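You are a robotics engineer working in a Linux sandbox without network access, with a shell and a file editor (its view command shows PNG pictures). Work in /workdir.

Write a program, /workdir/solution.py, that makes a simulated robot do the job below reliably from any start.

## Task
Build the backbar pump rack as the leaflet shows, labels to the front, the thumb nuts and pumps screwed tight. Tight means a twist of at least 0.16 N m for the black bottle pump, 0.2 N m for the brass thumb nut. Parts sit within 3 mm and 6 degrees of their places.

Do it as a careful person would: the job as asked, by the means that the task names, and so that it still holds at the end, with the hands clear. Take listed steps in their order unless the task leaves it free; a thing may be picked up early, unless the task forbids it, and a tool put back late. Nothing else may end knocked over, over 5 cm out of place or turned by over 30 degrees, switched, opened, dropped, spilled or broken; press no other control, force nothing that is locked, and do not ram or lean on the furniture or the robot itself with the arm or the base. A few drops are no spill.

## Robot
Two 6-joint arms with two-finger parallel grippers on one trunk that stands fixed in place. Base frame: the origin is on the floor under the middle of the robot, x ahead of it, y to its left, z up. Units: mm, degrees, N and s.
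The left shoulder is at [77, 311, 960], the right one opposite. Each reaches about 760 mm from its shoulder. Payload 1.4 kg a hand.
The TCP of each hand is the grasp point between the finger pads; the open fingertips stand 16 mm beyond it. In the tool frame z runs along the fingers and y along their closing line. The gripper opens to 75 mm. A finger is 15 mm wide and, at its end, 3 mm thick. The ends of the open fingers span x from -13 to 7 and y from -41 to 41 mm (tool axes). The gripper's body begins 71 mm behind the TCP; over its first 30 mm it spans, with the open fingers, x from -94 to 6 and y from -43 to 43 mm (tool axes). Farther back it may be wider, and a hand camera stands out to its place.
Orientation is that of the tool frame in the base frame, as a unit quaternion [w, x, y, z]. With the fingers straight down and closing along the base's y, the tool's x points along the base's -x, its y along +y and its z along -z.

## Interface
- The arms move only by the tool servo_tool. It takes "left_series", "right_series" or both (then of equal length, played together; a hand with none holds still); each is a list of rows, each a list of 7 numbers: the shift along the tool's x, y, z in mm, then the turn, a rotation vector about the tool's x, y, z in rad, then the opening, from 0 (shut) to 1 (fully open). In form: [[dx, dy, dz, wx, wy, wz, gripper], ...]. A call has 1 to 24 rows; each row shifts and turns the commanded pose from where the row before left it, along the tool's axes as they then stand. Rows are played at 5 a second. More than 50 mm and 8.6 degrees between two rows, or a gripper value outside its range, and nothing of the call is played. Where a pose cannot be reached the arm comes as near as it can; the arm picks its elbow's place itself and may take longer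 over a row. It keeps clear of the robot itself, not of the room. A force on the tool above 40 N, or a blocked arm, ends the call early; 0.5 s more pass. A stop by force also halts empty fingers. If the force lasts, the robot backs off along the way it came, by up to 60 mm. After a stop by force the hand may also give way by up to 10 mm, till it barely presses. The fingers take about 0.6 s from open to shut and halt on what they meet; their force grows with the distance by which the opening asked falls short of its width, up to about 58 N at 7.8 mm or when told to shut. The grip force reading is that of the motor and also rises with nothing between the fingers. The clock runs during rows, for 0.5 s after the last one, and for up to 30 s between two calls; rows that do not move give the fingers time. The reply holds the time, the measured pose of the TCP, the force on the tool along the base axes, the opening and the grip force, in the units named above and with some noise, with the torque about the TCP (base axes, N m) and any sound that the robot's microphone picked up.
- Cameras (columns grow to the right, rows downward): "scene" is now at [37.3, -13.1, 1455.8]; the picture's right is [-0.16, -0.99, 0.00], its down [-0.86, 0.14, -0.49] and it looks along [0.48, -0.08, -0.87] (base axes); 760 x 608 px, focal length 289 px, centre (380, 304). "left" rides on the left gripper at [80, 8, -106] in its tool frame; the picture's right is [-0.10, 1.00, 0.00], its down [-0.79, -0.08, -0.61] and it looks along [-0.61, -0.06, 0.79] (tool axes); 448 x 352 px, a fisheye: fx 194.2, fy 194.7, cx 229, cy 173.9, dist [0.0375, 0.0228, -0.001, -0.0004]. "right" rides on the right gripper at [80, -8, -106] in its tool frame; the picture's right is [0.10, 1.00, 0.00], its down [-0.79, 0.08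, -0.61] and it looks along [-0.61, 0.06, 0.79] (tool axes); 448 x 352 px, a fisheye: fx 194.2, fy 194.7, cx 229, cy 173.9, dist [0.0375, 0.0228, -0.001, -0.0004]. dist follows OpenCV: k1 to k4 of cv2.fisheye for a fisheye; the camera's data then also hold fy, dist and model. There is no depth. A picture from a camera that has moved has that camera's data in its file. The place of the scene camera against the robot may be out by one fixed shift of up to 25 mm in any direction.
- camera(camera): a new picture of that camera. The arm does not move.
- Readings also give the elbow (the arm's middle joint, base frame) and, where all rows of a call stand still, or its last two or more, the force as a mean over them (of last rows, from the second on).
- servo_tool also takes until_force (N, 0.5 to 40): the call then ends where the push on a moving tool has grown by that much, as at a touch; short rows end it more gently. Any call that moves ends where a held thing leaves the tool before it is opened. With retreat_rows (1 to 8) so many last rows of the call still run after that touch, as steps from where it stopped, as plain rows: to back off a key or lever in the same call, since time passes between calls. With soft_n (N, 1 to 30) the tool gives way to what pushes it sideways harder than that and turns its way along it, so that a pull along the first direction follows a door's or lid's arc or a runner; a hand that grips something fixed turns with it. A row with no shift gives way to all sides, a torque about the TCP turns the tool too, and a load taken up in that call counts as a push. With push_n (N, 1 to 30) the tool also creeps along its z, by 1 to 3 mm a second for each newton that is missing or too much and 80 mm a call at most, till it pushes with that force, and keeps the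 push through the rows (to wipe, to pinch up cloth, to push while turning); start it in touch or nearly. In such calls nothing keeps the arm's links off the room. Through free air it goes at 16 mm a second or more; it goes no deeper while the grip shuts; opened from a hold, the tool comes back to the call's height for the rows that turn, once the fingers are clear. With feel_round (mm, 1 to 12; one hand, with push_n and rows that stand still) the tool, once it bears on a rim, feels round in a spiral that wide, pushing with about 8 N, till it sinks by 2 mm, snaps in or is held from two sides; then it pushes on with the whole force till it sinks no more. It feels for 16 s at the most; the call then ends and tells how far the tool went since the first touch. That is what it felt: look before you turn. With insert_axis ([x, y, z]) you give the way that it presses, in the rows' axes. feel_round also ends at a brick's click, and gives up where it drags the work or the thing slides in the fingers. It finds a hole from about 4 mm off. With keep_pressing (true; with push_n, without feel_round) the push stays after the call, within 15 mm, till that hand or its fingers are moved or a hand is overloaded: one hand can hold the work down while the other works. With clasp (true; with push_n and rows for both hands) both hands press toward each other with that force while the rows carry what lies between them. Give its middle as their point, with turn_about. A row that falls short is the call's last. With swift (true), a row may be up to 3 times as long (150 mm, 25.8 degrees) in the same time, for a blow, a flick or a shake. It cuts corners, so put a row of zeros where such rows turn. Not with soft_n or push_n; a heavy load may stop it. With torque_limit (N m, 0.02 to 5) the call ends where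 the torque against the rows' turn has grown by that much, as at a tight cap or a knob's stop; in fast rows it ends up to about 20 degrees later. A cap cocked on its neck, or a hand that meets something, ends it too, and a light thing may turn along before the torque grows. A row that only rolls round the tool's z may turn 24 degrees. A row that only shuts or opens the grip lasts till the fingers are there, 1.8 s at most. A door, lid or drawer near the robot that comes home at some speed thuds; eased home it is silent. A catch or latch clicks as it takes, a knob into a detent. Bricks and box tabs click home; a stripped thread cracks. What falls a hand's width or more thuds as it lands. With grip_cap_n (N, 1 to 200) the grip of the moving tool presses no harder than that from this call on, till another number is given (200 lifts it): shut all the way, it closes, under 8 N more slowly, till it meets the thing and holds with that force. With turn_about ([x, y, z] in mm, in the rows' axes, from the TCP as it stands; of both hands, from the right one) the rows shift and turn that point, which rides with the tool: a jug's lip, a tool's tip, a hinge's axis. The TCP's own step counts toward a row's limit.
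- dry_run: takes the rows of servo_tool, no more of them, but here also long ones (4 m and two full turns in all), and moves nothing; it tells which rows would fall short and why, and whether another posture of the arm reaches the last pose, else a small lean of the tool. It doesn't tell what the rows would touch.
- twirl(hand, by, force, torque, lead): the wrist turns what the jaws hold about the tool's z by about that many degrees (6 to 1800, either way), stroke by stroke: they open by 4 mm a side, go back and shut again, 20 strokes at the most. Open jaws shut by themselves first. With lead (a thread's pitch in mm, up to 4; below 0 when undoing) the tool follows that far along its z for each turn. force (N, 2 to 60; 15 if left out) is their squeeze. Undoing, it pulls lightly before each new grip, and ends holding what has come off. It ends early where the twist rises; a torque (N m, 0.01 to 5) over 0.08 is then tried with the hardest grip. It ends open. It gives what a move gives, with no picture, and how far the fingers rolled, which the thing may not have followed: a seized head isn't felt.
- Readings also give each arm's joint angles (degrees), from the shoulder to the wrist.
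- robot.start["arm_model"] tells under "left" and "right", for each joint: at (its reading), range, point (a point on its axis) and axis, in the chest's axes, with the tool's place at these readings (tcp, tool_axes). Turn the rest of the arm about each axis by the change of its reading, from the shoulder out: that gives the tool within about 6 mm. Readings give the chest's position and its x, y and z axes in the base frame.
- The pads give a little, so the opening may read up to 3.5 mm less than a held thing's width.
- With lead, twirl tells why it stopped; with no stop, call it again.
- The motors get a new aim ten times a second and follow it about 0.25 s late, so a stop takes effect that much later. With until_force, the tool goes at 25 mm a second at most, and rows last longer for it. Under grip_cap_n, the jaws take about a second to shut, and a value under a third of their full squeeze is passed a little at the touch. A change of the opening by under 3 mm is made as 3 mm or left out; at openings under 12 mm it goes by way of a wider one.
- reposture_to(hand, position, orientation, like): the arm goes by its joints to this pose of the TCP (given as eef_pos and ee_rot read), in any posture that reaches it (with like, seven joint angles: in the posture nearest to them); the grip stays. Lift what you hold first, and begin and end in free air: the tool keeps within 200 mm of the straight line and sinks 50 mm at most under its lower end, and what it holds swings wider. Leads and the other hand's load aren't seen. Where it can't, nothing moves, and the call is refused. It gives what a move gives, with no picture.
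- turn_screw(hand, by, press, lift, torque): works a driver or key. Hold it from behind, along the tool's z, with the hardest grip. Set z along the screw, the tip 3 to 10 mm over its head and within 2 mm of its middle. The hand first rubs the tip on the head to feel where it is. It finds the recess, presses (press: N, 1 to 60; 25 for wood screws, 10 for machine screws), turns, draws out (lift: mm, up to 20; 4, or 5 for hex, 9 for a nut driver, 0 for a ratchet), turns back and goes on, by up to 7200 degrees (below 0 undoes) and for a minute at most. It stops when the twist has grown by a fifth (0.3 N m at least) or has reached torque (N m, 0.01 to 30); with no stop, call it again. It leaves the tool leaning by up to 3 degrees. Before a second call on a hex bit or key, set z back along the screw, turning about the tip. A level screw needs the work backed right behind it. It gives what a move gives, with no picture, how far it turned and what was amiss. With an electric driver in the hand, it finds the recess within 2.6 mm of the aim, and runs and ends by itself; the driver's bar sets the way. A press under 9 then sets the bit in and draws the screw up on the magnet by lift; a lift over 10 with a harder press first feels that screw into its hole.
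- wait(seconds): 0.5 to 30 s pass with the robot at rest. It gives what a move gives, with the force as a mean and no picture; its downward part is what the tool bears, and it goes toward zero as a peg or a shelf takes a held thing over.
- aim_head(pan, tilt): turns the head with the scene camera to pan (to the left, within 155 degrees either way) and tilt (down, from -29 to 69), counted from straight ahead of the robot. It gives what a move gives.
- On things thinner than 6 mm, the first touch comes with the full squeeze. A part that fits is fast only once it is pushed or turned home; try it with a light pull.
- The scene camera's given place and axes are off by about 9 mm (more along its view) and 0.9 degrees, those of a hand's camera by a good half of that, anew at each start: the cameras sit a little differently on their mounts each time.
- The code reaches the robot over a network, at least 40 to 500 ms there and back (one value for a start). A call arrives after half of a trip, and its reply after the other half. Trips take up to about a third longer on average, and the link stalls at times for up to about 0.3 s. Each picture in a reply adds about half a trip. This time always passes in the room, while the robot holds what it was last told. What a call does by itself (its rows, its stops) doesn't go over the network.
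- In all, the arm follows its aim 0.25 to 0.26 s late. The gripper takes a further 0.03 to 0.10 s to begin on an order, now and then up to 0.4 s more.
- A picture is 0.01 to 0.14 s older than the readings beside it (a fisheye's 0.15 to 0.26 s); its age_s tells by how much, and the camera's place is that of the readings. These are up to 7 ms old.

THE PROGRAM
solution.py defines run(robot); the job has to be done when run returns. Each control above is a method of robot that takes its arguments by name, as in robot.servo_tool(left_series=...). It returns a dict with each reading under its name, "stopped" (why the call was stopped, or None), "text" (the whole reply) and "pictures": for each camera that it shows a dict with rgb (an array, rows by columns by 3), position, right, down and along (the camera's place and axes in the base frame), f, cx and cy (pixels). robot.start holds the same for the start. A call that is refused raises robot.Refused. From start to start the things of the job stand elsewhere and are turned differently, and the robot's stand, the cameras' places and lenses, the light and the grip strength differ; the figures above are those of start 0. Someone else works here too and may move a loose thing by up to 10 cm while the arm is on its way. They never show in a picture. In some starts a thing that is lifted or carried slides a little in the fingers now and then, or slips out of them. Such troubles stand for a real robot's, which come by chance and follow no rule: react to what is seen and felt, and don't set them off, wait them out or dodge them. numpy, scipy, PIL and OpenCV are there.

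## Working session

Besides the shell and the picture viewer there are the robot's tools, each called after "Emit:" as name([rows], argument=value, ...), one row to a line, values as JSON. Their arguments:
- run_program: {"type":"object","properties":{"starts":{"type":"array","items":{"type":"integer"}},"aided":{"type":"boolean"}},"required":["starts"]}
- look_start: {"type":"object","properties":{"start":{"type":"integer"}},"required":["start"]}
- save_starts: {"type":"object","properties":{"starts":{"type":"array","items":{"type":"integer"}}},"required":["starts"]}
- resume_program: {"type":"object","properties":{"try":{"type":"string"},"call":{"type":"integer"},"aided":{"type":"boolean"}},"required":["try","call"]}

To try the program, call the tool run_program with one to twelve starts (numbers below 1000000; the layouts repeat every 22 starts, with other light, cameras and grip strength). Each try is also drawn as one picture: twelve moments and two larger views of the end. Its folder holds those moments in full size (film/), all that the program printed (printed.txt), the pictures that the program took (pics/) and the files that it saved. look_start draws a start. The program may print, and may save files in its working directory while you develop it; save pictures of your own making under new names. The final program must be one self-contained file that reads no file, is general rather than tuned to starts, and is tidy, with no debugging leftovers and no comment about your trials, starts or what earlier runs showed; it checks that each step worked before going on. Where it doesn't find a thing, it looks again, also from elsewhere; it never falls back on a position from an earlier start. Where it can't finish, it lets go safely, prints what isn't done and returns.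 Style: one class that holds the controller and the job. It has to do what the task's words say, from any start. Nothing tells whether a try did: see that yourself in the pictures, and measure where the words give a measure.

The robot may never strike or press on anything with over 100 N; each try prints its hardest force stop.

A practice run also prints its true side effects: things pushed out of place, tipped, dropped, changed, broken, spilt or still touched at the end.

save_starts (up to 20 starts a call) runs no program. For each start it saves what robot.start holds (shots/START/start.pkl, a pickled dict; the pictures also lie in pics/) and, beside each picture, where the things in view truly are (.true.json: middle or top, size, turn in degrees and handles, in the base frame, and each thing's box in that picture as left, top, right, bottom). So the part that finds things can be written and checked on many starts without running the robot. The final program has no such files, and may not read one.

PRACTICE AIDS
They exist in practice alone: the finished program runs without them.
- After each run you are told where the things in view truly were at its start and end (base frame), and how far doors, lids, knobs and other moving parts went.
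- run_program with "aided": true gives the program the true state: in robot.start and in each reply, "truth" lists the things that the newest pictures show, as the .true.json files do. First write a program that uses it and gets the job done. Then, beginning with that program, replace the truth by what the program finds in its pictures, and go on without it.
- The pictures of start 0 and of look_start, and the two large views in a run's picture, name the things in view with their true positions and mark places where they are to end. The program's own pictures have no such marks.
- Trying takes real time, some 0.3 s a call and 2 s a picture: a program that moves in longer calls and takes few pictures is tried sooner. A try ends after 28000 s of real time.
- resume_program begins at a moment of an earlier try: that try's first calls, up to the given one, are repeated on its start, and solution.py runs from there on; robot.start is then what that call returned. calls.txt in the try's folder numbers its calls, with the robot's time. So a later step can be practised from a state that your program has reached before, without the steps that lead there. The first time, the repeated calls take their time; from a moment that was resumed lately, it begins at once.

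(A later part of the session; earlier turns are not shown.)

```bash
cd /workdir; for d in runs/041_start*; do echo "== $d"; grep -E "MODE|stage|peek|DONE" $d/log.txt | cut -c1-200; done | head -200
```

```text
== runs/041_start10
MODE ('fix', 2)
315 682 stage rock 1.96 [ 0.15 -0.19 -4.51] [ 0.27  1.45 -1.33  1.26  0.55  0.4 ]
316 682 peek rocked <562 -157 840 y-87 t1> <568 -157 810 y91 t1>
317 685 stage twist -45.08 [ 0.25 -2.49 -3.97] [-0.4   0.92 -0.89  1.06 -0.51 -0.75]
318 685 peek twisted <563 -154 840 y-134 t1> <567 -158 810 y89 t1>
DONE 830 pump 3 ('fix', 2) 3 <561 -157 830 y-88 t0> <567 -157 809 y90 t0>
MODE ('reset', -20)
406 901 stage twist -44.28 [ 1.45  1.72 -5.6 ] [-0.23  0.93 -0.6   0.28 -1.08 -0.54]
407 904 stage back 0.02 [-1.31  0.8  -4.24] [ 0.22  1.03 -1.26  1.03  0.41  0.62]
408 905 stage lift 0.13 [-1.8   0.71 -3.67] [-0.01 -1.44 -0.75  0.46 -0.54  0.31]
409 905 peek lifted <558 -85 841 y-88 t0> <566 -85 810 y-89 t1>
410 907 stage press 0.3 [ 0.95  0.48 -5.15] [-0.29  0.97  0.89 -1.13 -0.83 -0.2 ]
411 907 peek pressed <561 -86 840 y-88 t0> <567 -85 810 y-90 t0>
412 911 stage twist -44.61 [ 1.8  -0.03 -5.31] [-0.36  1.03 -1.15  1.11 -0.82 -0.61]
413 911 peek twisted <563 -82 839 y-133 t0> <567 -85 810 y-92 t0>
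DONE 1065 pump 2 ('reset', -20) 1 <561 -85 830 y-86 t0> <567 -85 809 y-89 t0>
MODE ('fix', 2)
508 1125 stage rock 1.88 [-0.45 -1.94 -4.31] [ 0.21  1.42 -0.52  0.13  0.76  0.34]
509 1125 peek rocked <562 -14 840 y-86 t0> <568 -13 810 y91 t0>
510 1128 stage twist -44.93 [ 0.11 -1.49 -4.37] [-0.1   1.22 -0.89  0.45 -0.32 -0.55]
511 1128 peek twisted <564 -9 839 y-132 t1> <568 -13 810 y89 t1>
DONE 1295 pump 1 ('fix', 2) 4 <561 -14 831 y-85 t0> <567 -13 809 y91 t0>
== runs/041_start11
MODE ('fix', 2)
204 438 stage rock 1.71 [ 0.91 -1.98 -3.57] [ 0.2   1.22 -0.6   0.85  0.68  0.51]
205 438 peek rocked <563 -58 840 y-87 t2> <568 -58 810 y-89 t2>
206 441 stage twist -44.77 [ 0.63 -3.21 -3.77] [-0.33  0.98 -0.87  0.71 -0.52 -0.97]
207 441 peek twisted <564 -55 840 y-133 t2> <568 -58 810 y-91 t2>
DONE 664 pump 3 ('fix', 2) -220 <561 -58 831 y-83 t0> <567 -57 809 y-89 t0>
MODE ('plain', -5)
337 733 stage press -5.02 [ 1.45 -0.5  -4.28] [-0.2  -0.09  0.4  -0.15 -0.76 -0.06]
338 733 peek pressed <562 14 840 y-95 t1> <568 14 810 y90 t1>
339 736 stage twist -44.94 [ 1.16 -0.   -4.5 ] [-0.13  1.15 -1.07  0.71 -0.36 -0.5 ]
340 736 peek twisted <563 18 840 y-134 t1> <567 14 810 y89 t1>
DONE 908 pump 1 ('plain', -5) -2 <561 15 830 y-92 t0> <567 15 809 y91 t0>
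MODE ('fix', 2)
444 962 stage rock 1.85 [-2.37 -0.18 -3.55] [ 0.26  1.56 -0.45  0.12  0.92  0.43]
445 962 peek rocked <562 87 840 y-88 t0> <568 87 810 y91 t0>
446 966 stage twist -44.52 [-2.41  0.85 -3.76] [-0.12  1.19 -0.61  0.41 -0.62 -0.67]
447 966 peek twisted <563 92 839 y-134 t0> <567 87 810 y88 t0>
DONE 1127 pump 2 ('fix', 2) 3 <561 87 831 y-87 t0> <567 87 809 y91 t0>
== runs/041_start13
MODE ('fix', 2)
255 477 stage rock 2.26 [-0.24 -1.12 -4.1 ] [ 0.27  0.87 -0.18 -0.16  0.35  0.05]
256 477 peek rocked <561 -57 840 y-86 t0> <567 -57 810 y-88 t0>
257 480 stage twist -44.84 [-0.85 -0.87 -4.64] [-0.17  0.93 -1.    0.69 -0.44 -0.77]
258 480 peek twisted <562 -53 839 y-133 t1> <566 -57 810 y-91 t1>
DONE 603 pump 3 ('fix', 2) 3 <561 -57 830 y-86 t0> <567 -57 809 y-89 t0>
MODE ('reset', -20)
MODE ('fix', 2)
437 836 stage rock 2.16 [ 0.65 -1.19 -4.14] [ 0.12  1.34 -0.43  0.41  0.31  0.22]
438 836 peek rocked <563 86 840 y-86 t1> <568 86 810 y91 t1>
439 839 stage twist -44.82 [ 0.67 -1.84 -4.56] [-0.26  0.94 -0.55  0.43 -0.3  -0.86]
440 839 peek twisted <563 89 840 y-133 t2> <568 86 810 y89 t1>
DONE 960 pump 2 ('fix', 2) 6 <561 86 831 y-84 t0> <567 87 809 y91 t0>
== runs/041_start14
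MODE ('fix', 2)
203 417 stage rock 1.91 [-1.06 -1.29 -3.83] [ 0.2   1.19 -0.74  0.37  0.87  0.49]
204 417 peek rocked <561 -57 840 y-86 t0> <567 -57 810 y92 t0>
205 420 stage twist -44.88 [-1.03 -1.73 -4.11] [-0.25  1.04 -1.15  1.14 -0.46 -0.57]
206 420 peek twisted <562 -53 839 y-133 t0> <567 -57 810 y88 t0>
DONE 563 pump 3 ('fix', 2) 5 <561 -58 831 y-85 t0> <567 -57 809 y91 t0>
MODE ('back', -22)
MODE ('fix', 2)
388 821 stage rock 2.21 [ 0.56 -1.14 -4.05] [ 0.23  1.23 -0.38  0.08  0.66  0.31]
389 821 peek rocked <562 86 840 y-86 t0> <568 86 810 y-89 t0>
390 824 stage twist -44.48 [ 0.26 -0.68 -4.26] [-0.28  1.19 -0.96  0.4  -0.75 -0.93]
391 824 peek twisted <563 91 839 y-133 t0> <567 87 810 y-92 t0>
DONE 966 pump 1 ('fix', 2) 3 <561 86 830 y-86 t0> <567 87 809 y-89 t0>
== runs/041_start2
MODE ('fix', 2)
208 417 stage rock 2.1 [ 0.17 -0.7  -4.93] [ 0.19  1.11 -0.59  0.51  0.38  0.38]
209 417 peek rocked <561 -58 840 y-87 t0> <567 -57 810 y91 t0>
210 420 stage twist -44.74 [-0.31 -1.4  -4.96] [-0.26  1.2  -1.33  1.31 -0.51 -1.09]
211 420 peek twisted <562 -53 839 y-133 t1> <566 -57 810 y88 t1>
DONE 555 pump 3 ('fix', 2) 7 <561 -58 831 y-83 t0> <567 -57 809 y92 t0>
MODE ('plain', 10)
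298 617 stage press 9.94 [ 0.26  2.1  -3.51] [-0.1  -0.5   0.69 -1.3  -0.8   0.01]
299 617 peek pressed <562 13 839 y-80 t0> <568 14 809 y90 t0>
300 621 stage twist -44.97 [-0.21  2.46 -4.77] [-0.27  0.91 -0.46 -0.12 -0.75 -0.45]
301 621 peek twisted <564 20 840 y-134 t1> <568 16 810 y89 t1>
DONE 780 pump 1 ('plain', 10) 11 <561 14 830 y-78 t0> <567 15 809 y91 t0>
MODE ('fix', 2)
402 828 stage rock 2.11 [-0.3  -0.06 -4.81] [ 0.12  1.51 -0.99  0.64  0.25  0.39]
403 828 peek rocked <561 86 840 y-87 t0> <567 87 810 y-89 t0>
404 831 stage twist -44.76 [ 0.48  0.81 -5.03] [-0.12  1.1  -0.72  0.3  -0.68 -0.46]
405 831 peek twisted <563 92 839 y-134 t1> <567 87 810 y-92 t1>
DONE 976 pump 2 ('fix', 2) 1 <561 87 831 y-88 t0> <567 87 809 y-89 t0>
== runs/041_start20
MODE ('fix', 2)
244 464 stage rock 2.22 [-1.09  0.37 -4.61] [ 0.21  1.44 -1.    1.08  0.35  0.31]
245 464 peek rocked <561 43 840 y-88 t0> <567 44 810 y-89 t0>
246 467 stage twist -44.86 [-1.5   0.43 -4.89] [-0.26  1.43 -1.75  1.85 -0.49 -0.65]
247 467 peek twisted <562 48 839 y-135 t1> <567 43 810 y-92 t1>
DONE 620 pump 3 ('fix', 2) 3 <561 43 830 y-87 t0> <567 43 809 y-89 t0>
MODE ('back', -22)
439 814 stage press -18.49 [ 3.71 -0.03 -3.82] [ 0.5   1.2   0.73 -0.01  1.    0.68]
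440 814 peek pressed <562 116 840 y-106 t1> <568 115 810 y91 t1>
441 815 stage back -1.4 [ 4.14  0.5  -4.24] [ 0.43  0.99 -0.64  1.69  1.21  2.01]
442 815 peek back <561 116 840 y-104 t0> <567 115 810 y92 t0>
443 818 stage twist -44.76 [ 3.16  0.86 -4.39] [-0.26  1.08 -0.78  1.51 -1.07 -0.51]
444 818 peek twisted <564 121 839 y-147 t1> <567 116 810 y89 t1>
DONE 940 pump 2 ('back', -22) -17 <561 116 831 y-105 t0> <567 115 809 y91 t0>
MODE ('fix', 2)
530 1000 stage rock 1.89 [ 0.91 -2.05 -4.89] [ 0.35  1.41 -0.46  0.3   0.74  0.33]
531 1000 peek rocked <562 186 840 y-88 t0> <568 186 810 y90 t0>
532 1003 stage twist -44.57 [ 0.08 -1.65 -5.26] [-0.21  1.17 -0.71  0.16 -0.67 -0.75]
533 1003 peek twisted <563 191 839 y-134 t0> <567 187 810 y88 t0>
DONE 1130 pump 1 ('fix', 2) 1 <561 187 831 y-88 t0> <567 187 809 y91 t0>
== runs/041_start21
MODE ('fix', 2)
236 486 stage rock 2.38 [-0.29  0.61 -6.1 ] [ 0.07  1.65 -1.86  1.59  0.09  0.49]
237 486 peek rocked <561 -157 840 y-86 t0> <567 -157 810 y92 t0>
238 489 stage twist -45.01 [-1.24 -1.43 -5.36] [-0.46  1.37 -1.32  1.01 -0.42 -0.61]
239 489 peek twisted <561 -155 840 y-133 t2> <566 -158 810 y89 t2>
DONE 702 pump 3 ('fix', 2) -195 <561 -157 831 y-83 t0> <567 -157 809 y91 t0>
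MODE ('back', -22)
379 790 stage press -18.03 [-0.01  0.33 -4.  ] [ 0.23  1.    0.2  -0.17  0.58  0.37]
380 790 peek pressed <559 -84 841 y-106 t5> <567 -86 810 y-90 t0>
381 792 stage back 0.06 [-0.96  0.48 -4.18] [ 0.08  1.05 -0.95  1.22  0.27  0.43]
382 792 peek back <558 -87 841 y-88 t5> <567 -86 810 y-90 t0>
383 795 stage twist -44.37 [ 1.72  2.43 -4.04] [-0.24  1.11 -0.84  1.   -1.25 -0.12]
384 795 peek twisted <564 -80 841 y-132 t1> <568 -85 811 y-91 t1>
DONE 977 pump 2 ('back', -22) -7 <561 -84 831 y-96 t0> <567 -85 809 y-89 t0>
MODE ('fix', 2)
495 1029 stage rock 1.67 [-1.39 -1.05 -4.62] [ 0.17  1.27 -0.28 -0.13  0.54  0.61]
496 1029 peek rocked <562 -13 840 y-88 t0> <568 -13 810 y-90 t0>
497 1032 stage twist -44.53 [-0.84  0.57 -4.99] [-0.15  1.17 -0.87  0.35 -0.79 -0.52]
498 1032 peek twisted <563 -8 839 y-135 t0> <567 -13 810 y-92 t0>
DONE 1179 pump 1 ('fix', 2) 4 <561 -14 830 y-85 t0> <567 -13 809 y-89 t0>
== runs/041_start3
MODE ('fix', 2)
554 1167 stage rock 2.02 [-2.17  0.18 -4.47] [ 0.06  1.35 -0.95  0.96  0.33  0.95]
555 1167 peek rocked <561 -58 840 y-88 t0> <567 -57 810 y91 t0>
556 1171 stage twist -44.41 [-0.37  1.02 -4.62] [-0.34  0.96 -0.81  1.   -0.83 -0.4 ]
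557 1171 peek twisted <563 -53 839 y-135 t1> <567 -57 810 y88 t1>
DONE 1320 pump 3 ('fix', 2) 3 <561 -57 831 y-87 t0> <567 -57 809 y91 t0>
MODE ('plain', 22)
== runs/041_start4
MODE ('fix', 2)
195 351 stage rock 1.79 [ 0.35 -0.67 -4.74] [ 0.25  1.24 -1.22  1.28  0.61  0.74]
196 351 peek rocked <561 -8 840 y-88 t0> <567 -7 810 y-89 t0>
197 354 stage twist -44.59 [ 0.72 -1.31 -4.52] [-0.15  1.   -1.1   1.   -0.49 -0.88]
198 354 peek twisted <563 -3 840 y-134 t0> <567 -7 810 y-92 t0>
DONE 489 pump 3 ('fix', 2) 5 <561 -8 831 y-85 t0> <567 -7 809 y-89 t0>
MODE ('plain', 10)
289 550 stage press 10.22 [ 1.59  0.8  -2.58] [-0.07 -0.67  0.6  -0.26 -0.78 -0.15]
290 550 peek pressed <560 63 840 y-80 t0> <567 64 810 y-90 t0>
291 553 stage twist -44.91 [ 0.53 -1.19 -4.02] [-0.36  0.73 -0.77  0.81 -0.36 -0.93]
292 553 peek twisted <562 69 839 y-134 t1> <567 65 810 y-92 t1>
DONE 676 pump 1 ('plain', 10) 12 <561 64 830 y-78 t0> <567 65 809 y-89 t0>
MODE ('fix', 2)
379 725 stage rock 2.09 [ 1.03 -0.74 -6.24] [ 0.21  1.41 -0.68  0.54  0.41  0.48]
380 725 peek rocked <562 136 840 y-88 t0> <568 137 810 y90 t0>
381 727 stage twist -44.72 [ 1.56 -1.52 -5.39] [-0.14  0.87 -0.23 -0.09 -0.28 -0.84]
382 727 peek twisted <563 141 839 y-134 t0> <567 137 810 y88 t0>
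DONE 890 pump 2 ('fix', 2) -37 <561 137 830 y-87 t0> <567 137 809 y91 t0>
== runs/041_start6
MODE ('fix', 2)
210 396 stage rock 1.93 [-0.21 -0.08 -4.48] [ 0.24  1.5  -0.98  0.65  0.64  0.28]
211 396 peek rocked <561 -6 840 y-87 t1> <567 -6 810 y91 t1>
212 399 stage twist -44.8 [ 0.99 -0.07 -4.7 ] [-0.2   0.8  -0.27  0.2  -0.62 -0.66]
213 399 peek twisted <563 -2 840 y-134 t1> <567 -6 810 y89 t1>
DONE 647 pump 3 ('fix', 2) -204 <562 -8 831 y-84 t0> <568 -7 809 y91 t0>
MODE ('plain', 5)
375 703 stage press 5.28 [ 0.91  1.64 -3.28] [-0.16 -0.05  0.79 -1.22 -0.96 -0.29]
376 703 peek pressed <562 64 840 y-85 t0> <568 65 810 y-90 t0>
377 706 stage twist -45.01 [ 0.4  -0.44 -3.94] [-0.31  0.75 -0.38  0.01 -0.56 -0.82]
378 706 peek twisted <564 69 839 y-135 t0> <568 65 810 y-91 t0>
DONE 851 pump 2 ('plain', 5) 6 <561 64 831 y-82 t0> <567 65 809 y-88 t0>
MODE ('fix', 2)
475 904 stage rock 1.88 [-0.13  0.06 -5.22] [ 0.11  1.4  -0.32  0.1   0.61  0.32]
476 904 peek rocked <562 137 840 y-87 t1> <568 137 810 y90 t1>
477 906 stage twist -44.76 [-0.22  0.03 -4.78] [-0.28  0.96 -0.13 -0.14 -0.97 -0.55]
478 906 peek twisted <563 142 839 y-134 t1> <567 138 810 y89 t1>
DONE 1035 pump 1 ('fix', 2) 4 <561 137 831 y-85 t0> <567 137 809 y91 t0>
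== runs/041_start8
MODE ('fix', 2)
198 445 stage rock 2.04 [-0.42 -1.6  -4.5 ] [ 0.24  1.03 -0.36 -0.11  0.76  0.15]
199 445 peek rocked <562 -58 840 y-87 t0> <567 -57 810 y-88 t0>
200 448 stage twist -44.73 [ 0.21 -1.87 -4.75] [-0.24  0.74 -0.63  0.35 -0.56 -0.87]
201 448 peek twisted <563 -54 840 y-134 t1> <567 -58 810 y-91 t1>
DONE 606 pump 3 ('fix', 2) 1 <561 -57 830 y-89 t0> <567 -57 809 y-90 t0>
MODE ('plain', 5)
288 672 stage press 5.03 [ 0.2   0.91 -3.63] [-0.23 -0.49  0.63 -1.21 -0.47 -0.28]
289 672 peek pressed <562 14 840 y-85 t1> <568 15 810 y90 t1>
290 676 stage twist -45.16 [-0.38 -0.22 -5.11] [-0.29  0.83 -0.75  0.71 -0.05 -0.6 ]
291 676 peek twisted <563 19 839 y-134 t0> <567 15 810 y88 t0>
DONE 876 pump 2 ('plain', 5) 7 <561 14 830 y-83 t0> <567 15 809 y91 t0>
MODE ('fix', 2)
408 939 stage rock 1.9 [-0.81 -1.23 -4.3 ] [ 0.14  1.39 -0.87  0.36  0.43  0.49]
409 939 peek rocked <562 87 840 y-88 t1> <568 87 810 y-89 t1>
410 943 stage twist -44.65 [ 0.24 -0.2  -4.38] [-0.12  0.88 -0.73  0.34 -0.5  -0.68]
411 943 peek twisted <564 91 840 y-135 t1> <568 87 810 y-91 t1>
DONE 1129 pump 1 ('fix', 2) 1 <561 87 831 y-88 t0> <567 87 809 y-89 t0>
== runs/041_start9
MODE ('fix', 2)
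267 538 stage rock 2.16 [-0.28 -1.23 -3.29] [ 0.28  1.39 -1.08  0.99  0.38  0.04]
268 538 peek rocked <562 -158 840 y-86 t0> <568 -157 810 y91 t0>
```

```bash
cd /workdir; cat src/70_handling.py
```

```text
    # -------------------------------------------------------------- keeping track

    def match(self, names, views, *spreads, carried=(), least=0.3):
        """Moves parts together to where the views show them; tells whether they were seen there.

        All but the first may also shift a little by themselves. A later spread is tried if the fit is poor.
        """
        best, top = [], least
        for k, spread in enumerate(spreads):
            trials, shots = [copy_of(self.parts[name]) for name in names], [copy.copy(view) for view in views]
            loose = ([(trials, shift(*trials[0].pose[:3, 3]), spread)] + [([trial], trial.pose, PLAY) for trial in trials[1:]]
                     + [([view], shift(*view.pose[:3, 3]), JITTER) for view in shots if len(views) > 1])
            share, count = fit(loose, trials, shots, self.blockers(*names) + list(carried))
            self.say("match", names[0], len(views), share, count.sum(), to_twist(inverse(self.parts[names[0]].pose) @ trials[0].pose))
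            score = (share @ count - 3 * k) / max(count.sum(), 10) - 0.05 * k
            if score > top:
                best, top = trials, score
            if top > 0.55:
                break
        for trial in best:
            self.parts[trial.name].pose = trial.pose
        return bool(best)

    def confirm(self, name, views):
        """Locates a part from some views; tells whether the last one shows it by itself."""
        spread = np.array([2, 2, 0.5, 0.1, 0.1, 2]) * (1.5 if len(views) == 1 else 1)
        return self.match([name], views[-1:], spread) and self.match([name], views, (1.5, 1.5, 0.5, 0.1, 0.1, 1.5))

    def look_from(self, hand, pose):
        self.travel(hand, pose)
        return self.look(hand)

    def carried(self, hand):
        return self.tool(hand) @ self.held[hand].pose

    def holds(self, hand):
        return bool(self.held[hand]) and self.gap(hand) > max(self.held[hand].width - 4.5, 0.4)

    def has_slid(self, hand):
        held = self.held[hand]
        return (apply(inverse(held.pose), PAD) - apply(held.grip, PAD))[2] > held.how.slide or lean_of(held.grip @ held.pose) > 10

    def check_grip(self, hand, view):
        """Sees how the held part sits in the fingers; it slides down and swings more readily than it shifts."""
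        held, tool = self.held[hand], view.pose @ inverse(view.mount)
        if not self.holds(hand):
            raise Trouble(f"the {held.name} has slipped out")
        frame, trials = flat_pose(*apply(tool, PAD), yaw_of(tool @ turn(2, 90)) + 90), []
        swing = min(np.ptp(held.shape.skin, axis=0).max() / 60, 1)
        for spread in ((0.4, 0.4, 2, 0.6, 2.5 * swing, 1.5), (2, 0.6, 6, 2, 10 * swing, 3)):
            trial = Part(held.name, held.shape, tool @ held.taken)
            share = fit([([trial], frame, spread)], [trial], [view], self.blockers())[0][0]
            self.say("in hand", held.name, share, to_twist(inverse(frame) @ trial.pose @ inverse(tool @ held.taken) @ frame), self.gap(hand))
            trials.append((share - 0.13 * len(trials), trial))
            if share > 0.42:
                break
        share, trial = max(trials, key=lambda pair: pair[0])
        self.say("colour", colour_shown(Part(held.name, held.shape, tool @ held.pose), view))
        if share > 0.2:
            held.pose = inverse(tool) @ trial.pose
            held.taken = held.taken if trial is trials[0][1] else held.pose
        elif colour_shown(Part(held.name, held.shape, tool @ held.pose), view) < 0.5:
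            raise Trouble(f"the {held.name} is not in the fingers as it was")

    def sight(self, hand, host):
        """Looks at the held part, at the rack and at the part of it that is worked on."""
        for part in map(self.parts.get, self.built[1:]):  # a part's play in its seat has to be seen again and again
            part.pose = self.place_of(part) @ from_twist(0.7 * to_twist(inverse(self.place_of(part)) @ part.pose))
        for _ in range(2):
            view, carried = self.look(hand), []
            if self.held[hand]:
                self.check_grip(hand, view)
                if self.has_slid(hand):
                    raise Trouble(f"the {self.held[hand].name} has slid in the fingers")
                carried = [Part("load", self.held[hand].shape, self.carried(hand))]
            if self.match(self.built, [view], (1.2, 1.2, 0.6, 0.12, 0.12, 0.4), (5, 5, 2, 0.3, 0.3, 1.6), carried=carried, least=0.4):
                if host != "rack":
                    self.match([host], [view], (0.6, 0.6, 0.2, 0.2, 0.2, 0.7), carried=carried)
                self.judge(hand)
                return view
        raise Trouble("the rack is not where it was")

    def viewpoints(self, hand, name, pose):
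        """Tool poses from which to see a part: high above it, then on either side of the line of sight at a pose."""
        spot, others = apply(pose, PAD), self.obstacles(hand)
        azimuth, tilt, distance = grid(ROUND[::2], (10, 25, 40, 55), (55, 90, 130, 190)).T
        poses = shift(*spot) @ pointing(azimuth, tilt) @ shift(z=-distance)
        joints, spare = self.reach(hand, poses)
        eyes, ahead = apply(poses, self.mount[hand][:3, 3]), unit(spot - apply(pose, self.mount[hand][:3, 3]))
        across, height = np.cross(ahead, unit(spot - eyes)), np.minimum(poses[:, 2, 3], eyes[:, 2] - 20)
        ease = -np.abs(joints - self.reach(hand, pose)[0]).max(1) / 180 - np.abs(joints[:, 4] - 90) ** 3 / 2e6
        worth = ease + 170 * np.linalg.norm(across, axis=1) / np.linalg.norm(spot - eyes, axis=1)
        planes = np.concatenate([p.planes(3) for p in others if p.name != name])

        def best(worth, allowed):
            return list(itertools.islice((i for i in np.argsort(-worth) if allowed[i] and spare[i] > 8
                                          and not hidden(spot[None], eyes[i], planes, own=True)[0]
                                          and clearance(self.riding(hand), poses[[i]], others)[0] > 18
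                                          and self.arm_gap(hand, joints[i], others) > 10), 1))

        sides = sorted(best(worth, across[:, 2] > 0.25) + best(worth, across[:, 2] < -0.25),
                       key=lambda i: np.abs(joints[i] - self.joints(hand)).max())
        return poses[best(ease + np.minimum(height, 160) / 40 - distance / 200, height > 80) + sides]

    # -------------------------------------------------------------- taking

    def staleness(self, name, hand, grips):
        """A penalty for grips like those that have been tried already."""
        return sum((5 * np.exp(-np.abs(grips[:, :3, 2] - tried.grip[:3, 2]).sum(1) / 0.5)
                    for tried in self.tried if (tried.name, tried.hand) == (name, hand)), np.zeros(len(grips)))

    def ease(self, hand, poses, ends):
        """How well an arm gets to rows of tool poses, of which some are the ends of its way; -inf where it doesn't."""
        joints, spare = self.reach(hand, poses)
        ease = (-10 * np.exp(-spare[:, ends].min(1).clip(0) / 30) - 6 * np.exp(-spare.min(1).clip(0) / 8)
                - np.abs(joints[..., 4] - 90).max(1) ** 3 / 1e5)
        return np.where(spare.min(1) > 2, ease, -np.inf), joints

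    def plan(self, parts, goals, how):
        """The best way, of those not tried in vain, by which one of some like parts gets to one of the goal poses."""
        options = []
        for part, hand, (k, goal) in itertools.product(parts, SIDE, enumerate(goals)):
            rows = np.flatnonzero(how.from_above(part.pose) & how.from_above(goal))
            grips = how.grips[rows]
            take, put = part.pose @ grips, goal @ shift(z=how.depth if how.torque else 0) @ grips
            last = goal @ flat_pose(0, 0, how.depth - 3, -FIRST_TWIST) @ grips if how.torque else put
            poses = np.stack([take, shift(z=15) @ take @ shift(z=-25), shift(z=how.rise(part.pose)) @ take, last, last @ shift(z=-30),
                              shift(z=how.depth + how.over + how.tail * upright(goal) + 18) @ goal @ grips, put], 1)
            ease, joints = self.ease(hand, poses, [0, 3, 6])
            ease -= how.penalties[rows] + lean_of(goal) * upright(goal) / 3 + self.staleness(part.name, hand, grips)
            options += [(ease[i], part, hand, k, rows[i], poses[i], joints[i]) for i in np.flatnonzero(np.isfinite(ease))]
        best, top = None, -np.inf
        for ease, part, hand, k, i, poses, joints in sorted(options, key=lambda o: -o[0]):
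            if ease + 10 <= top:
                break
            others = self.others(part.name)
            gripper = Part("gripper", gripper_shape(round(how.openings[i]), 2), np.eye(4))
            planes = np.concatenate([p.planes() for p in others])
            ease -= 3 * sum(hidden(apply(pose, [PAD]), apply(pose, self.mount[hand][:3, 3]), planes, own=True)[0] for pose in poses[[0, 6]])
            gap = clearance([gripper], poses[[0, 1, 3, 4]], others).min() if ease + 10 > top else -np.inf
            ease -= (gap < 0.5) * (GRAZING_COST - 4 * gap)
            if gap < -2.5 or ease + 10 <= top:
                continue
            room = min(10, *clearance([gripper], shift(z=7) @ poses, others), *(self.arm_gap(hand, q, others) for q in joints[[0, 3]]))
            if room > (1 if gap >= 0.5 else -2) and ease + room > top:
                best, top = Plan(part.name, hand, how.grips[i], how.widths[i], how.openings[i], k, ease + room), ease + room
                self.report = np.array([top, room, self.reach(hand, poses)[1].min(), self.reach(hand, poses[[0, 6]])[1].min()])
        return best

    def use(self, hand):
        """Parks the other hand, out of this one's way."""
        for other in SIDE:
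            if other != hand and np.abs(self.joints(other) - PARKED).max() > 6:
                self.park(other)

    def take(self, plan):
        """Picks a part up."""
        name, hand, grip, width = plan[:4]
        part, how, views = self.parts[name], HANDLING[kind_of(name)], []
        self.say("plan", name, hand, self.report, yaw_of(part.pose @ grip @ turn(2, 180)), 180 - lean_of(grip), width)
        self.use(hand)
        self.opening[hand], self.wanted = plan.opening, name
        stations = self.viewpoints(hand, name, part.pose @ grip)
        for pose in stations:
            views.append(self.look_from(hand, pose))
            if not self.confirm(name, views):  # not every side shows a part well
                views[-1] = self.look_from(hand, stations[0])
                if not self.confirm(name, views):
                    raise Trouble(f"the {name} is not where it was")
        self.tried.append(plan)
        self.travel(hand, shift(z=15) @ part.pose @ grip @ shift(z=-25))
        self.glide(hand, shift(z=13) @ part.pose @ grip, 8)
        self.match([name], views[-2:] + [self.look(hand)], (1.5, 1.5, 0.5, 0.1, 0.1, 1.5))
        self.settle(hand, part.pose @ grip, PAD, 1.5, hover=10)
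        if self.settle(hand, part.pose @ grip, PAD, 1.2) > 4.5:
            raise Trouble(f"the fingers don't get round the {name}")
        heights = apply(part.pose, part.shape.skin)[:, 2]
        if np.ptp(heights) < 8 and heights.min() < 10:  # the fingertips go down to what a flat part lies on
            self.dip(hand, PAD, 3.5)
        seat = inverse(self.tool(hand)) @ part.pose
        self.set_opening(hand, 0, grip_cap_n=how.force)
        self.say("closed", self.gap(hand), self.reply[f"{hand}_finger_force"])
        if not max(width - 4.5, 0.4) < self.gap(hand) < width + 3:
            raise Trouble(f"the fingers missed the {name}")
        held = self.held[hand] = Part(name, part.shape, shift(y=-apply(seat @ grip, PAD)[1]) @ seat)
        held.taken, held.source, held.how, held.seat, held.to_go = held.pose, part.pose, how, None, 0
        held.grip, held.width, held.opening = grip, width, plan.opening
        del self.parts[name]
        if upright(part.pose):
            self.glide(hand, shift(z=how.rise(part.pose)) @ self.tool(hand), 8)
        else:
            self.lift_clear(hand, 20)
        self.check_grip(hand, self.look(hand))

    # -------------------------------------------------------------- putting

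    def move_part(self, hand, pose, step=3, **options):
        self.glide(hand, pose @ inverse(self.held[hand].pose), step, **options)

    def hover(self, hand, pose, enough):
        """Brings the held part to where a dip takes it to a pose."""
        held = self.held[hand]
        length = np.ptp(held.shape.skin[:, 1])
        return self.settle(hand, pose @ inverse(held.pose), held.pose[:3, 3], enough, 9 + held.how.over, length * (length > 40))

    def enter(self, hand):
        """Feels for the mouth of its place with the held part, touch by touch, till the part goes in."""
        held, how, rim = self.held[hand], self.held[hand].how, [0.2]

        def past_mouth():
            return (self.carried(hand) - self.place_of(held))[:3, 3] - how.depth * Z

        for touch, spot in enumerate(landing_spots(how)):
            offset = shift(*apply(turn(2, yaw_of(self.tool(hand) @ turn(2, 90)) - 90), np.r_[spot, how.depth]))
            self.hover(hand, offset @ self.place_of(held), 1.5 * how.slack)
            self.sight(hand, held.host)
            goal, inside = self.place_of(held), max(np.percentile(rim, 60) - 1.4, -2.3)
            error = self.hover(hand, offset @ goal, 0.45 * how.slack)
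            for _ in range(2):
                self.dip(hand, held.pose[:3, 3], past_mouth()[2] + 5.5)
                if past_mouth()[2] < inside - 0.8 or self.trailing(hand)[1] > 1.1:
                    break
            self.say("touched", touch, spot, error, apply(turn(2, -yaw_of(self.tool(hand) @ turn(2, 90)) + 90), past_mouth()), self.trailing(hand))
            if past_mouth()[2] > inside and not how.torque:
                self.wiggle(hand, shift(z=-5) @ offset @ goal)
                self.say("wiggled", apply(turn(2, -yaw_of(self.tool(hand) @ turn(2, 90)) + 90), past_mouth()))
            rim.append(past_mouth()[2])
            if rim[-1] < inside and np.linalg.norm(past_mouth()[:2]) < 4 + how.slack + 0.1 * touch:
                if self.take_thread(hand) if how.torque else self.lower(hand, goal):
                    self.say("entered", touch, apply(turn(2, -yaw_of(self.tool(hand) @ turn(2, 90)) + 90), past_mouth()))
                    return
                if not how.torque:
                    self.move_part(hand, shift(z=how.depth + how.over + 3) @ goal, free=False)
            for _ in range(3):
                if past_mouth()[2] < how.over + 5:
                    self.dip(hand, held.pose[:3, 3], past_mouth()[2] - how.over - 11)
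        raise Trouble(f"the {held.name} doesn't go in")

    def wiggle(self, hand, pose):
        """Presses the held part toward a pose while turning it to and fro."""
        held = self.held[hand]
        swing = np.degrees(4 / np.ptp(held.shape.skin[:, 1])) * np.array([0.5, 1, 0.3, -0.4, -1, -0.4, 0])
        axis = shift(*pose[:3, 3])
        tools = axis @ turn(2, swing) @ inverse(axis) @ pose @ inverse(held.pose)
        self.follow(hand, tools[(self.reach(hand, tools)[1] > 0) | (swing == 0)], free=False)

    def take_thread(self, hand):
        """Twists the held part, and tries by a light pull whether its thread has taken.

        A pump ends facing the way that it faced when the thread took, so it is started a second time from the front.
        """
        held, start = self.held[hand], self.carried(hand)
        stages = [0, -FIRST_TWIST] + [-yaw_of(inverse(self.place_of(held)) @ start), -FIRST_TWIST] * bool(held.how.tail)
        for first, last in zip(stages, stages[1:]):
            self.follow(hand, shift(z=-2) @ start @ turn(2, np.linspace(first, last, 10)[1:]) @ inverse(held.pose), free=False)
            self.say("stage", yaw_of(inverse(self.place_of(held)) @ self.carried(hand)), (self.carried(hand) - start)[:3, 3], self.trailing(hand))
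        twisted = self.carried(hand)
        self.say("twisted", (twisted - start)[:3, 3])
        for pull, most in ((9.5, 3), (14, 5.5)):
            self.move_part(hand, shift(z=pull) @ twisted, 3.5, free=False)
            self.say("pulled", pull, (self.carried(hand) - twisted)[2, 3], self.reply[f"{hand}_ft_force"])
            if (self.carried(hand) - twisted)[2, 3] < most and np.linalg.norm((twisted - start)[:2, 3]) < 4.5:
                return True
        self.move_part(hand, shift(z=14) @ start)
        return False

    def lower(self, hand, goal):
        """Lowers the held part from the mouth of its place; tells whether it gets to its seat."""
        stalls, fall = 0, self.held[hand].how.fall
        for _ in range(18):
            off = (self.carried(hand) - goal)[:3, 3]
            aim = shift(*off[:2] / 2, max(off[2] - 9, -3)) @ goal
            if stalls:
                self.wiggle(hand, aim)
            else:
                self.move_part(hand, aim, 2, free=False)
            left = (self.carried(hand) - goal)[2, 3]
            self.say("lowered", to_twist(inverse(goal) @ self.carried(hand)), self.trailing(hand))
            stalls = (stalls + 1) * (left > off[2] - 1.5)
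            if left < 1.2 or stalls > 2 * (left > fall):
                break
        return left < fall and np.linalg.norm((self.carried(hand) - goal)[:2, 3]) < 3 + fall / 2

    def release(self, hand):
        """Opens the fingers, once the arm has stopped pushing or pulling, so that it doesn't spring away."""
        held = self.held[hand]
        self.drive(hand, [self.joints(hand)], free=False)
        held.pose, self.parts[held.name], self.held[hand] = self.carried(hand), held, None
        self.set_opening(hand, held.opening)

    def withdraw(self, hand):
        self.glide(hand, shift(z=6) @ self.tool(hand) @ shift(z=-30), 8)

    def place_of(self, part):
        """Where a part belongs; one that has taken its thread is as far up as it still has to go."""
        return self.parts[part.host].pose @ part.seat @ flat_pose(0, 0, max(part.to_go, 0) / 360 * part.how.pitch, part.to_go)

    def put(self, hand):
        """Carries the held part to its place, and sets it in."""
        held, how = self.held[hand], self.held[hand].how

        def over(height):
            return shift(z=how.depth + how.over + height) @ self.place_of(held) @ inverse(held.pose)

        for aside in (how.aside, 65, 130):
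            station = shift(-aside) @ over(how.tail + 12 if how.tail else 24)
            seen = apply(inverse(station @ self.mount[hand]), self.place_of(held)[:3, 3])
            if -seen[1] < 0.85 * seen[2]:
                break
        self.travel(hand, station)
        self.sight(hand, held.host)
        if aside:
            self.travel(hand, over(how.tail + 12 if how.tail else 22))
        for height in (how.tail + 6, how.tail - 20, 12) if how.tail else (12,):
            self.glide(hand, over(height), 6)
        self.enter(hand)

    def seated(self, name, views):
        """Whether the views show a part that was let go in its place."""
        part = self.parts[name]
        place = part.pose = self.place_of(part)
        seen = self.match([name], views, (0.7, 0.7, 1.5, 0.7, 0.7, 0.7), (2, 2, 4, 2.5, 2.5, 3))
        self.say("print", print_shown(part, views, self.blockers(name)))
        return (seen and np.linalg.norm((part.pose - place)[:3, 3]) < 4 and lean_of(part.pose) < 5
                and print_shown(part, views, self.blockers(name)) >= 0)

    def lift_clear(self, hand, enough=9):
        """Lifts the hand straight up till it is clear of everything, as far as the arm reaches and nothing is in the way."""
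        poses = shift(z=np.arange(0, 141, 5.0)) @ self.tool(hand)
        joints, spare = self.reach(hand, poses)
        gaps = clearance(self.riding(hand), poses, self.obstacles(hand), enough)
        count = 1 + np.cumprod((spare[1:] > 0) & (gaps[1:] > min(gaps[0], 3) - 3)).sum()
        self.drive(hand, joints[:gaps[:count].argmax() + 1])

    def set_down(self, hand, pose):
        """Leaves the held part where it comes to rest at a pose; only a pump that is to stand has a hole to find."""
        held = self.held[hand]
        how = held.how = HANDLING[kind_of(held.name)].relay
        held.seat, height = None, how.rise(pose)
        self.travel(hand, shift(z=max(height, 25) + 4) @ pose @ inverse(held.pose))
        with contextlib.suppress(Trouble):
            self.check_grip(hand, self.look(hand))
        for spot in landing_spots(how)[6:13]:
            self.hover(hand, shift(*spot, max(height - 14, 11)) @ pose, 0.8)
            if self.lower(hand, shift(*spot) @ pose) or not (how.tail and upright(pose)):
                self.release(hand)
                held.pose = shift(*(held.pose - pose)[:2, 3]) @ pose
                return self.withdraw(hand)
            self.move_part(hand, shift(z=max(height, 25)) @ pose, 5)
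        raise Trouble(f"the {held.name} can't be set down")

    # -------------------------------------------------------------- screwing

    def free_opening(self, name):
        """The opening at which the fingers pass all round a part."""
        return round(2 * np.linalg.norm(self.parts[name].shape.skin[:, :2], axis=1).max() + 10)

    def sweep(self, name, place):
        """The hand and the grips, from first to last, of the best clockwise stroke round a place."""
        how, others, axis = HANDLING[kind_of(name)], self.others(name), shift(*place[:3, 3])
        wide, narrow = (Part("gripper", gripper_shape(w, 3), np.eye(4)) for w in (self.free_opening(name), round(how.widths[0] + 12)))
        best, top = None, -np.inf
        for hand, row in itertools.product(SIDE, np.flatnonzero(TILTS >= 25)):
            grips = how.grips[row::len(TILTS)][::-1]
            poses = axis @ grips
            joints, spare = self.reach(hand, np.stack([poses, shift(z=12) @ poses], 1))
            good = (spare.min(1) > 12) & (np.abs(joints[:, 0, 4] - 90) < 68)
            good[good] = clearance([wide], RAISED @ poses[good], others) > 2.5
            good[good] = clearance([narrow], shift(z=3) @ poses[good], others) > 2.5
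            good[good] = [self.arm_gap(hand, q, others) > 3 for q in joints[good, 0]]
            runs = ndimage.label(good)[0]
            run = np.flatnonzero(good & (runs == np.argmax(np.bincount(runs, good))))
            run = run[max(len(run) - 19, 0) // 2:][:19]
            if len(run) < 4:
                continue
            worth = (len(run) - 6 * np.exp(-spare[run, 0].min() / 25) - row / 10
                     - 2 * self.staleness(f"turning {name}", hand, grips[run]).mean())
            if how.tail:  # a stroke has to take the nozzle past a finger, and one has to be left at the end
                worth += (2 * min(len(run) - 1 - np.ptp(nozzle_zone(grips[0])) / STEP, 4)
                          + 2 * min(len(run) - 1 - first_grip(poses[run], place), 4) - 0.5 * len(run))
            if worth > top:
                best, top = (hand, grips[run]), worth
                self.report = np.array([len(run), spare[run].min(), len(run) - 1 - np.ptp(nozzle_zone(grips[0])) / STEP, len(run) - 1 - first_grip(poses[run], place)])
        if best is None:
            raise Trouble(f"no room to turn the {name}")
        return best

    def circle(self, hand, poses, index, wide, narrow=None):
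        """Opens the fingers and takes them round a part to one of some poses; with narrow they come down there to grip."""
        now = np.argmax(poses[:, :3, 2] @ self.tool(hand)[:3, 2])
        steps = np.linspace(now, index, (abs(index - now) + 3) // 2).round().astype(int)
        rows = [(self.joints(hand), opening) for opening in (0, self.gap(hand) + 10) if self.opening[hand] == 0]
        rows += [(joints, wide) for joints in self.reach(hand, RAISED @ poses[steps])[0]]
        if narrow:
            rows += zip(self.reach(hand, shift(z=np.array([3, 0])) @ poses[index])[0], (wide, narrow))
        path, openings = zip(*rows)
        self.drive(hand, np.array(path), openings=openings, swift=True)

    def twist(self, hand, poses, how):
        """Turns what the fingers have closed on as the poses turn; gives the angle, and whether it met its torque."""
        start = self.tool(hand)
        poses = shift(*-start[:3, 1] * apply(inverse(start) @ poses[0], PAD)[1]) @ poses
        sink = shift(z=-how.pitch * STEP / 360 * np.arange(1, len(poses)))
        try:
            self.follow(hand, sink @ poses[1:] @ inverse(poses[0]) @ start, free=False, torque_limit=how.torque)
            stopped = self.reply[f"{hand}_wrist_torque"][2] > how.torque + 0.1
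            self.say("turned", self.trailing(hand), self.reply[f"{hand}_wrist_torque"], self.reply[f"{hand}_ft_force"], self.gap(hand))
        except Stopped as stop:
            stopped = "torque" in str(stop) or "left the tool" in str(stop)
            if not stopped:
                raise
        return max(-wrap(yaw_of(self.tool(hand) @ inverse(start))) - 5 * stopped, 0), stopped

    def screw(self, name):
        """Turns a part that has taken its thread, stroke by stroke, till it has twice met its torque at the thread's end."""
        part, how = self.parts[name], HANDLING[kind_of(name)]
        hand, grips = self.sweep(name, self.parts[part.host].pose @ part.seat)
        self.tried.append(Plan(f"turning {name}", hand, grips[len(grips) // 2], *[None] * 4))
        self.say("sweep", hand, self.report, wrap(yaw_of(grips[0]) + 180), 180 - lean_of(grips[0]))

        def ring():
            part.pose = self.place_of(part)
            return shift(*part.pose[:3, 3]) @ grips

        front, opening, width = np.abs(grips[:, 1, 2]).argmin(), self.free_opening(name), how.widths[0]
        self.use(hand)
        self.opening[hand] = opening
        self.travel(hand, RAISED @ ring()[front] @ shift(z=-32))
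        self.glide(hand, RAISED @ ring()[front], 5)
        stops = misses = 0
        for count in range(int(2 * how.turns * 360 / STEP / (len(grips) - 1)) + 10):
            if stops or misses or count % 3 == 0 or how.tail and part.to_go < 200:
                if count:
                    self.circle(hand, ring(), front, opening)
                view = self.sight(hand, part.host)
                if how.tail:
                    ring()
                    reckoned = part.pose
                    self.match([name], [view], (0.5, 0.5, 0.7, 0, 0, 14 if stops or misses else 5))
                    part.to_go += yaw_of(inverse(reckoned) @ part.pose)
            poses = ring()
            if stops >= 2 and part.to_go < (25 if how.tail else 450):
                self.mark(f"{name} tight", hand=hand, grips=grips)
                return self.withdraw(hand)
            if stops == 4:
                break
            first = first_grip(poses, part.pose) if how.tail else 0
            self.circle(hand, poses, first, opening, width + 12)
            self.settle(hand, poses[first], PAD, 2.5)
            self.set_opening(hand, 0, grip_cap_n=how.force)
            self.say("stroke", count, first, (self.tool(hand) - poses[first])[:3, 3], part.to_go, self.gap(hand), self.tru(name), self.tru("rack"))
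            misses = (misses + 1) * (not width - 4.5 < self.gap(hand) < width + 1)
            if misses >= 3 and self.gap(hand) < width:
                self.built.remove(name)
                self.lost[name] = self.parts.pop(name).pose
                raise Trouble(f"the {name} is not on its thread")
            if misses == 0 or misses > 1 and self.gap(hand) > width:
                angle = 45 if stops else max(part.to_go, 0) + 105 / how.pitch
                angle, stopped = self.twist(hand, poses[first:][:int(angle / STEP) + 1], how)
                self.say("stroke turned", angle, stopped)
                part.to_go, stops = part.to_go - angle, (stops + 1) * stopped
        raise Trouble(f"the {name} doesn't get tight")

    def mark(self, name, **values):
        pass

    def judge(self, hand):
        pass
```

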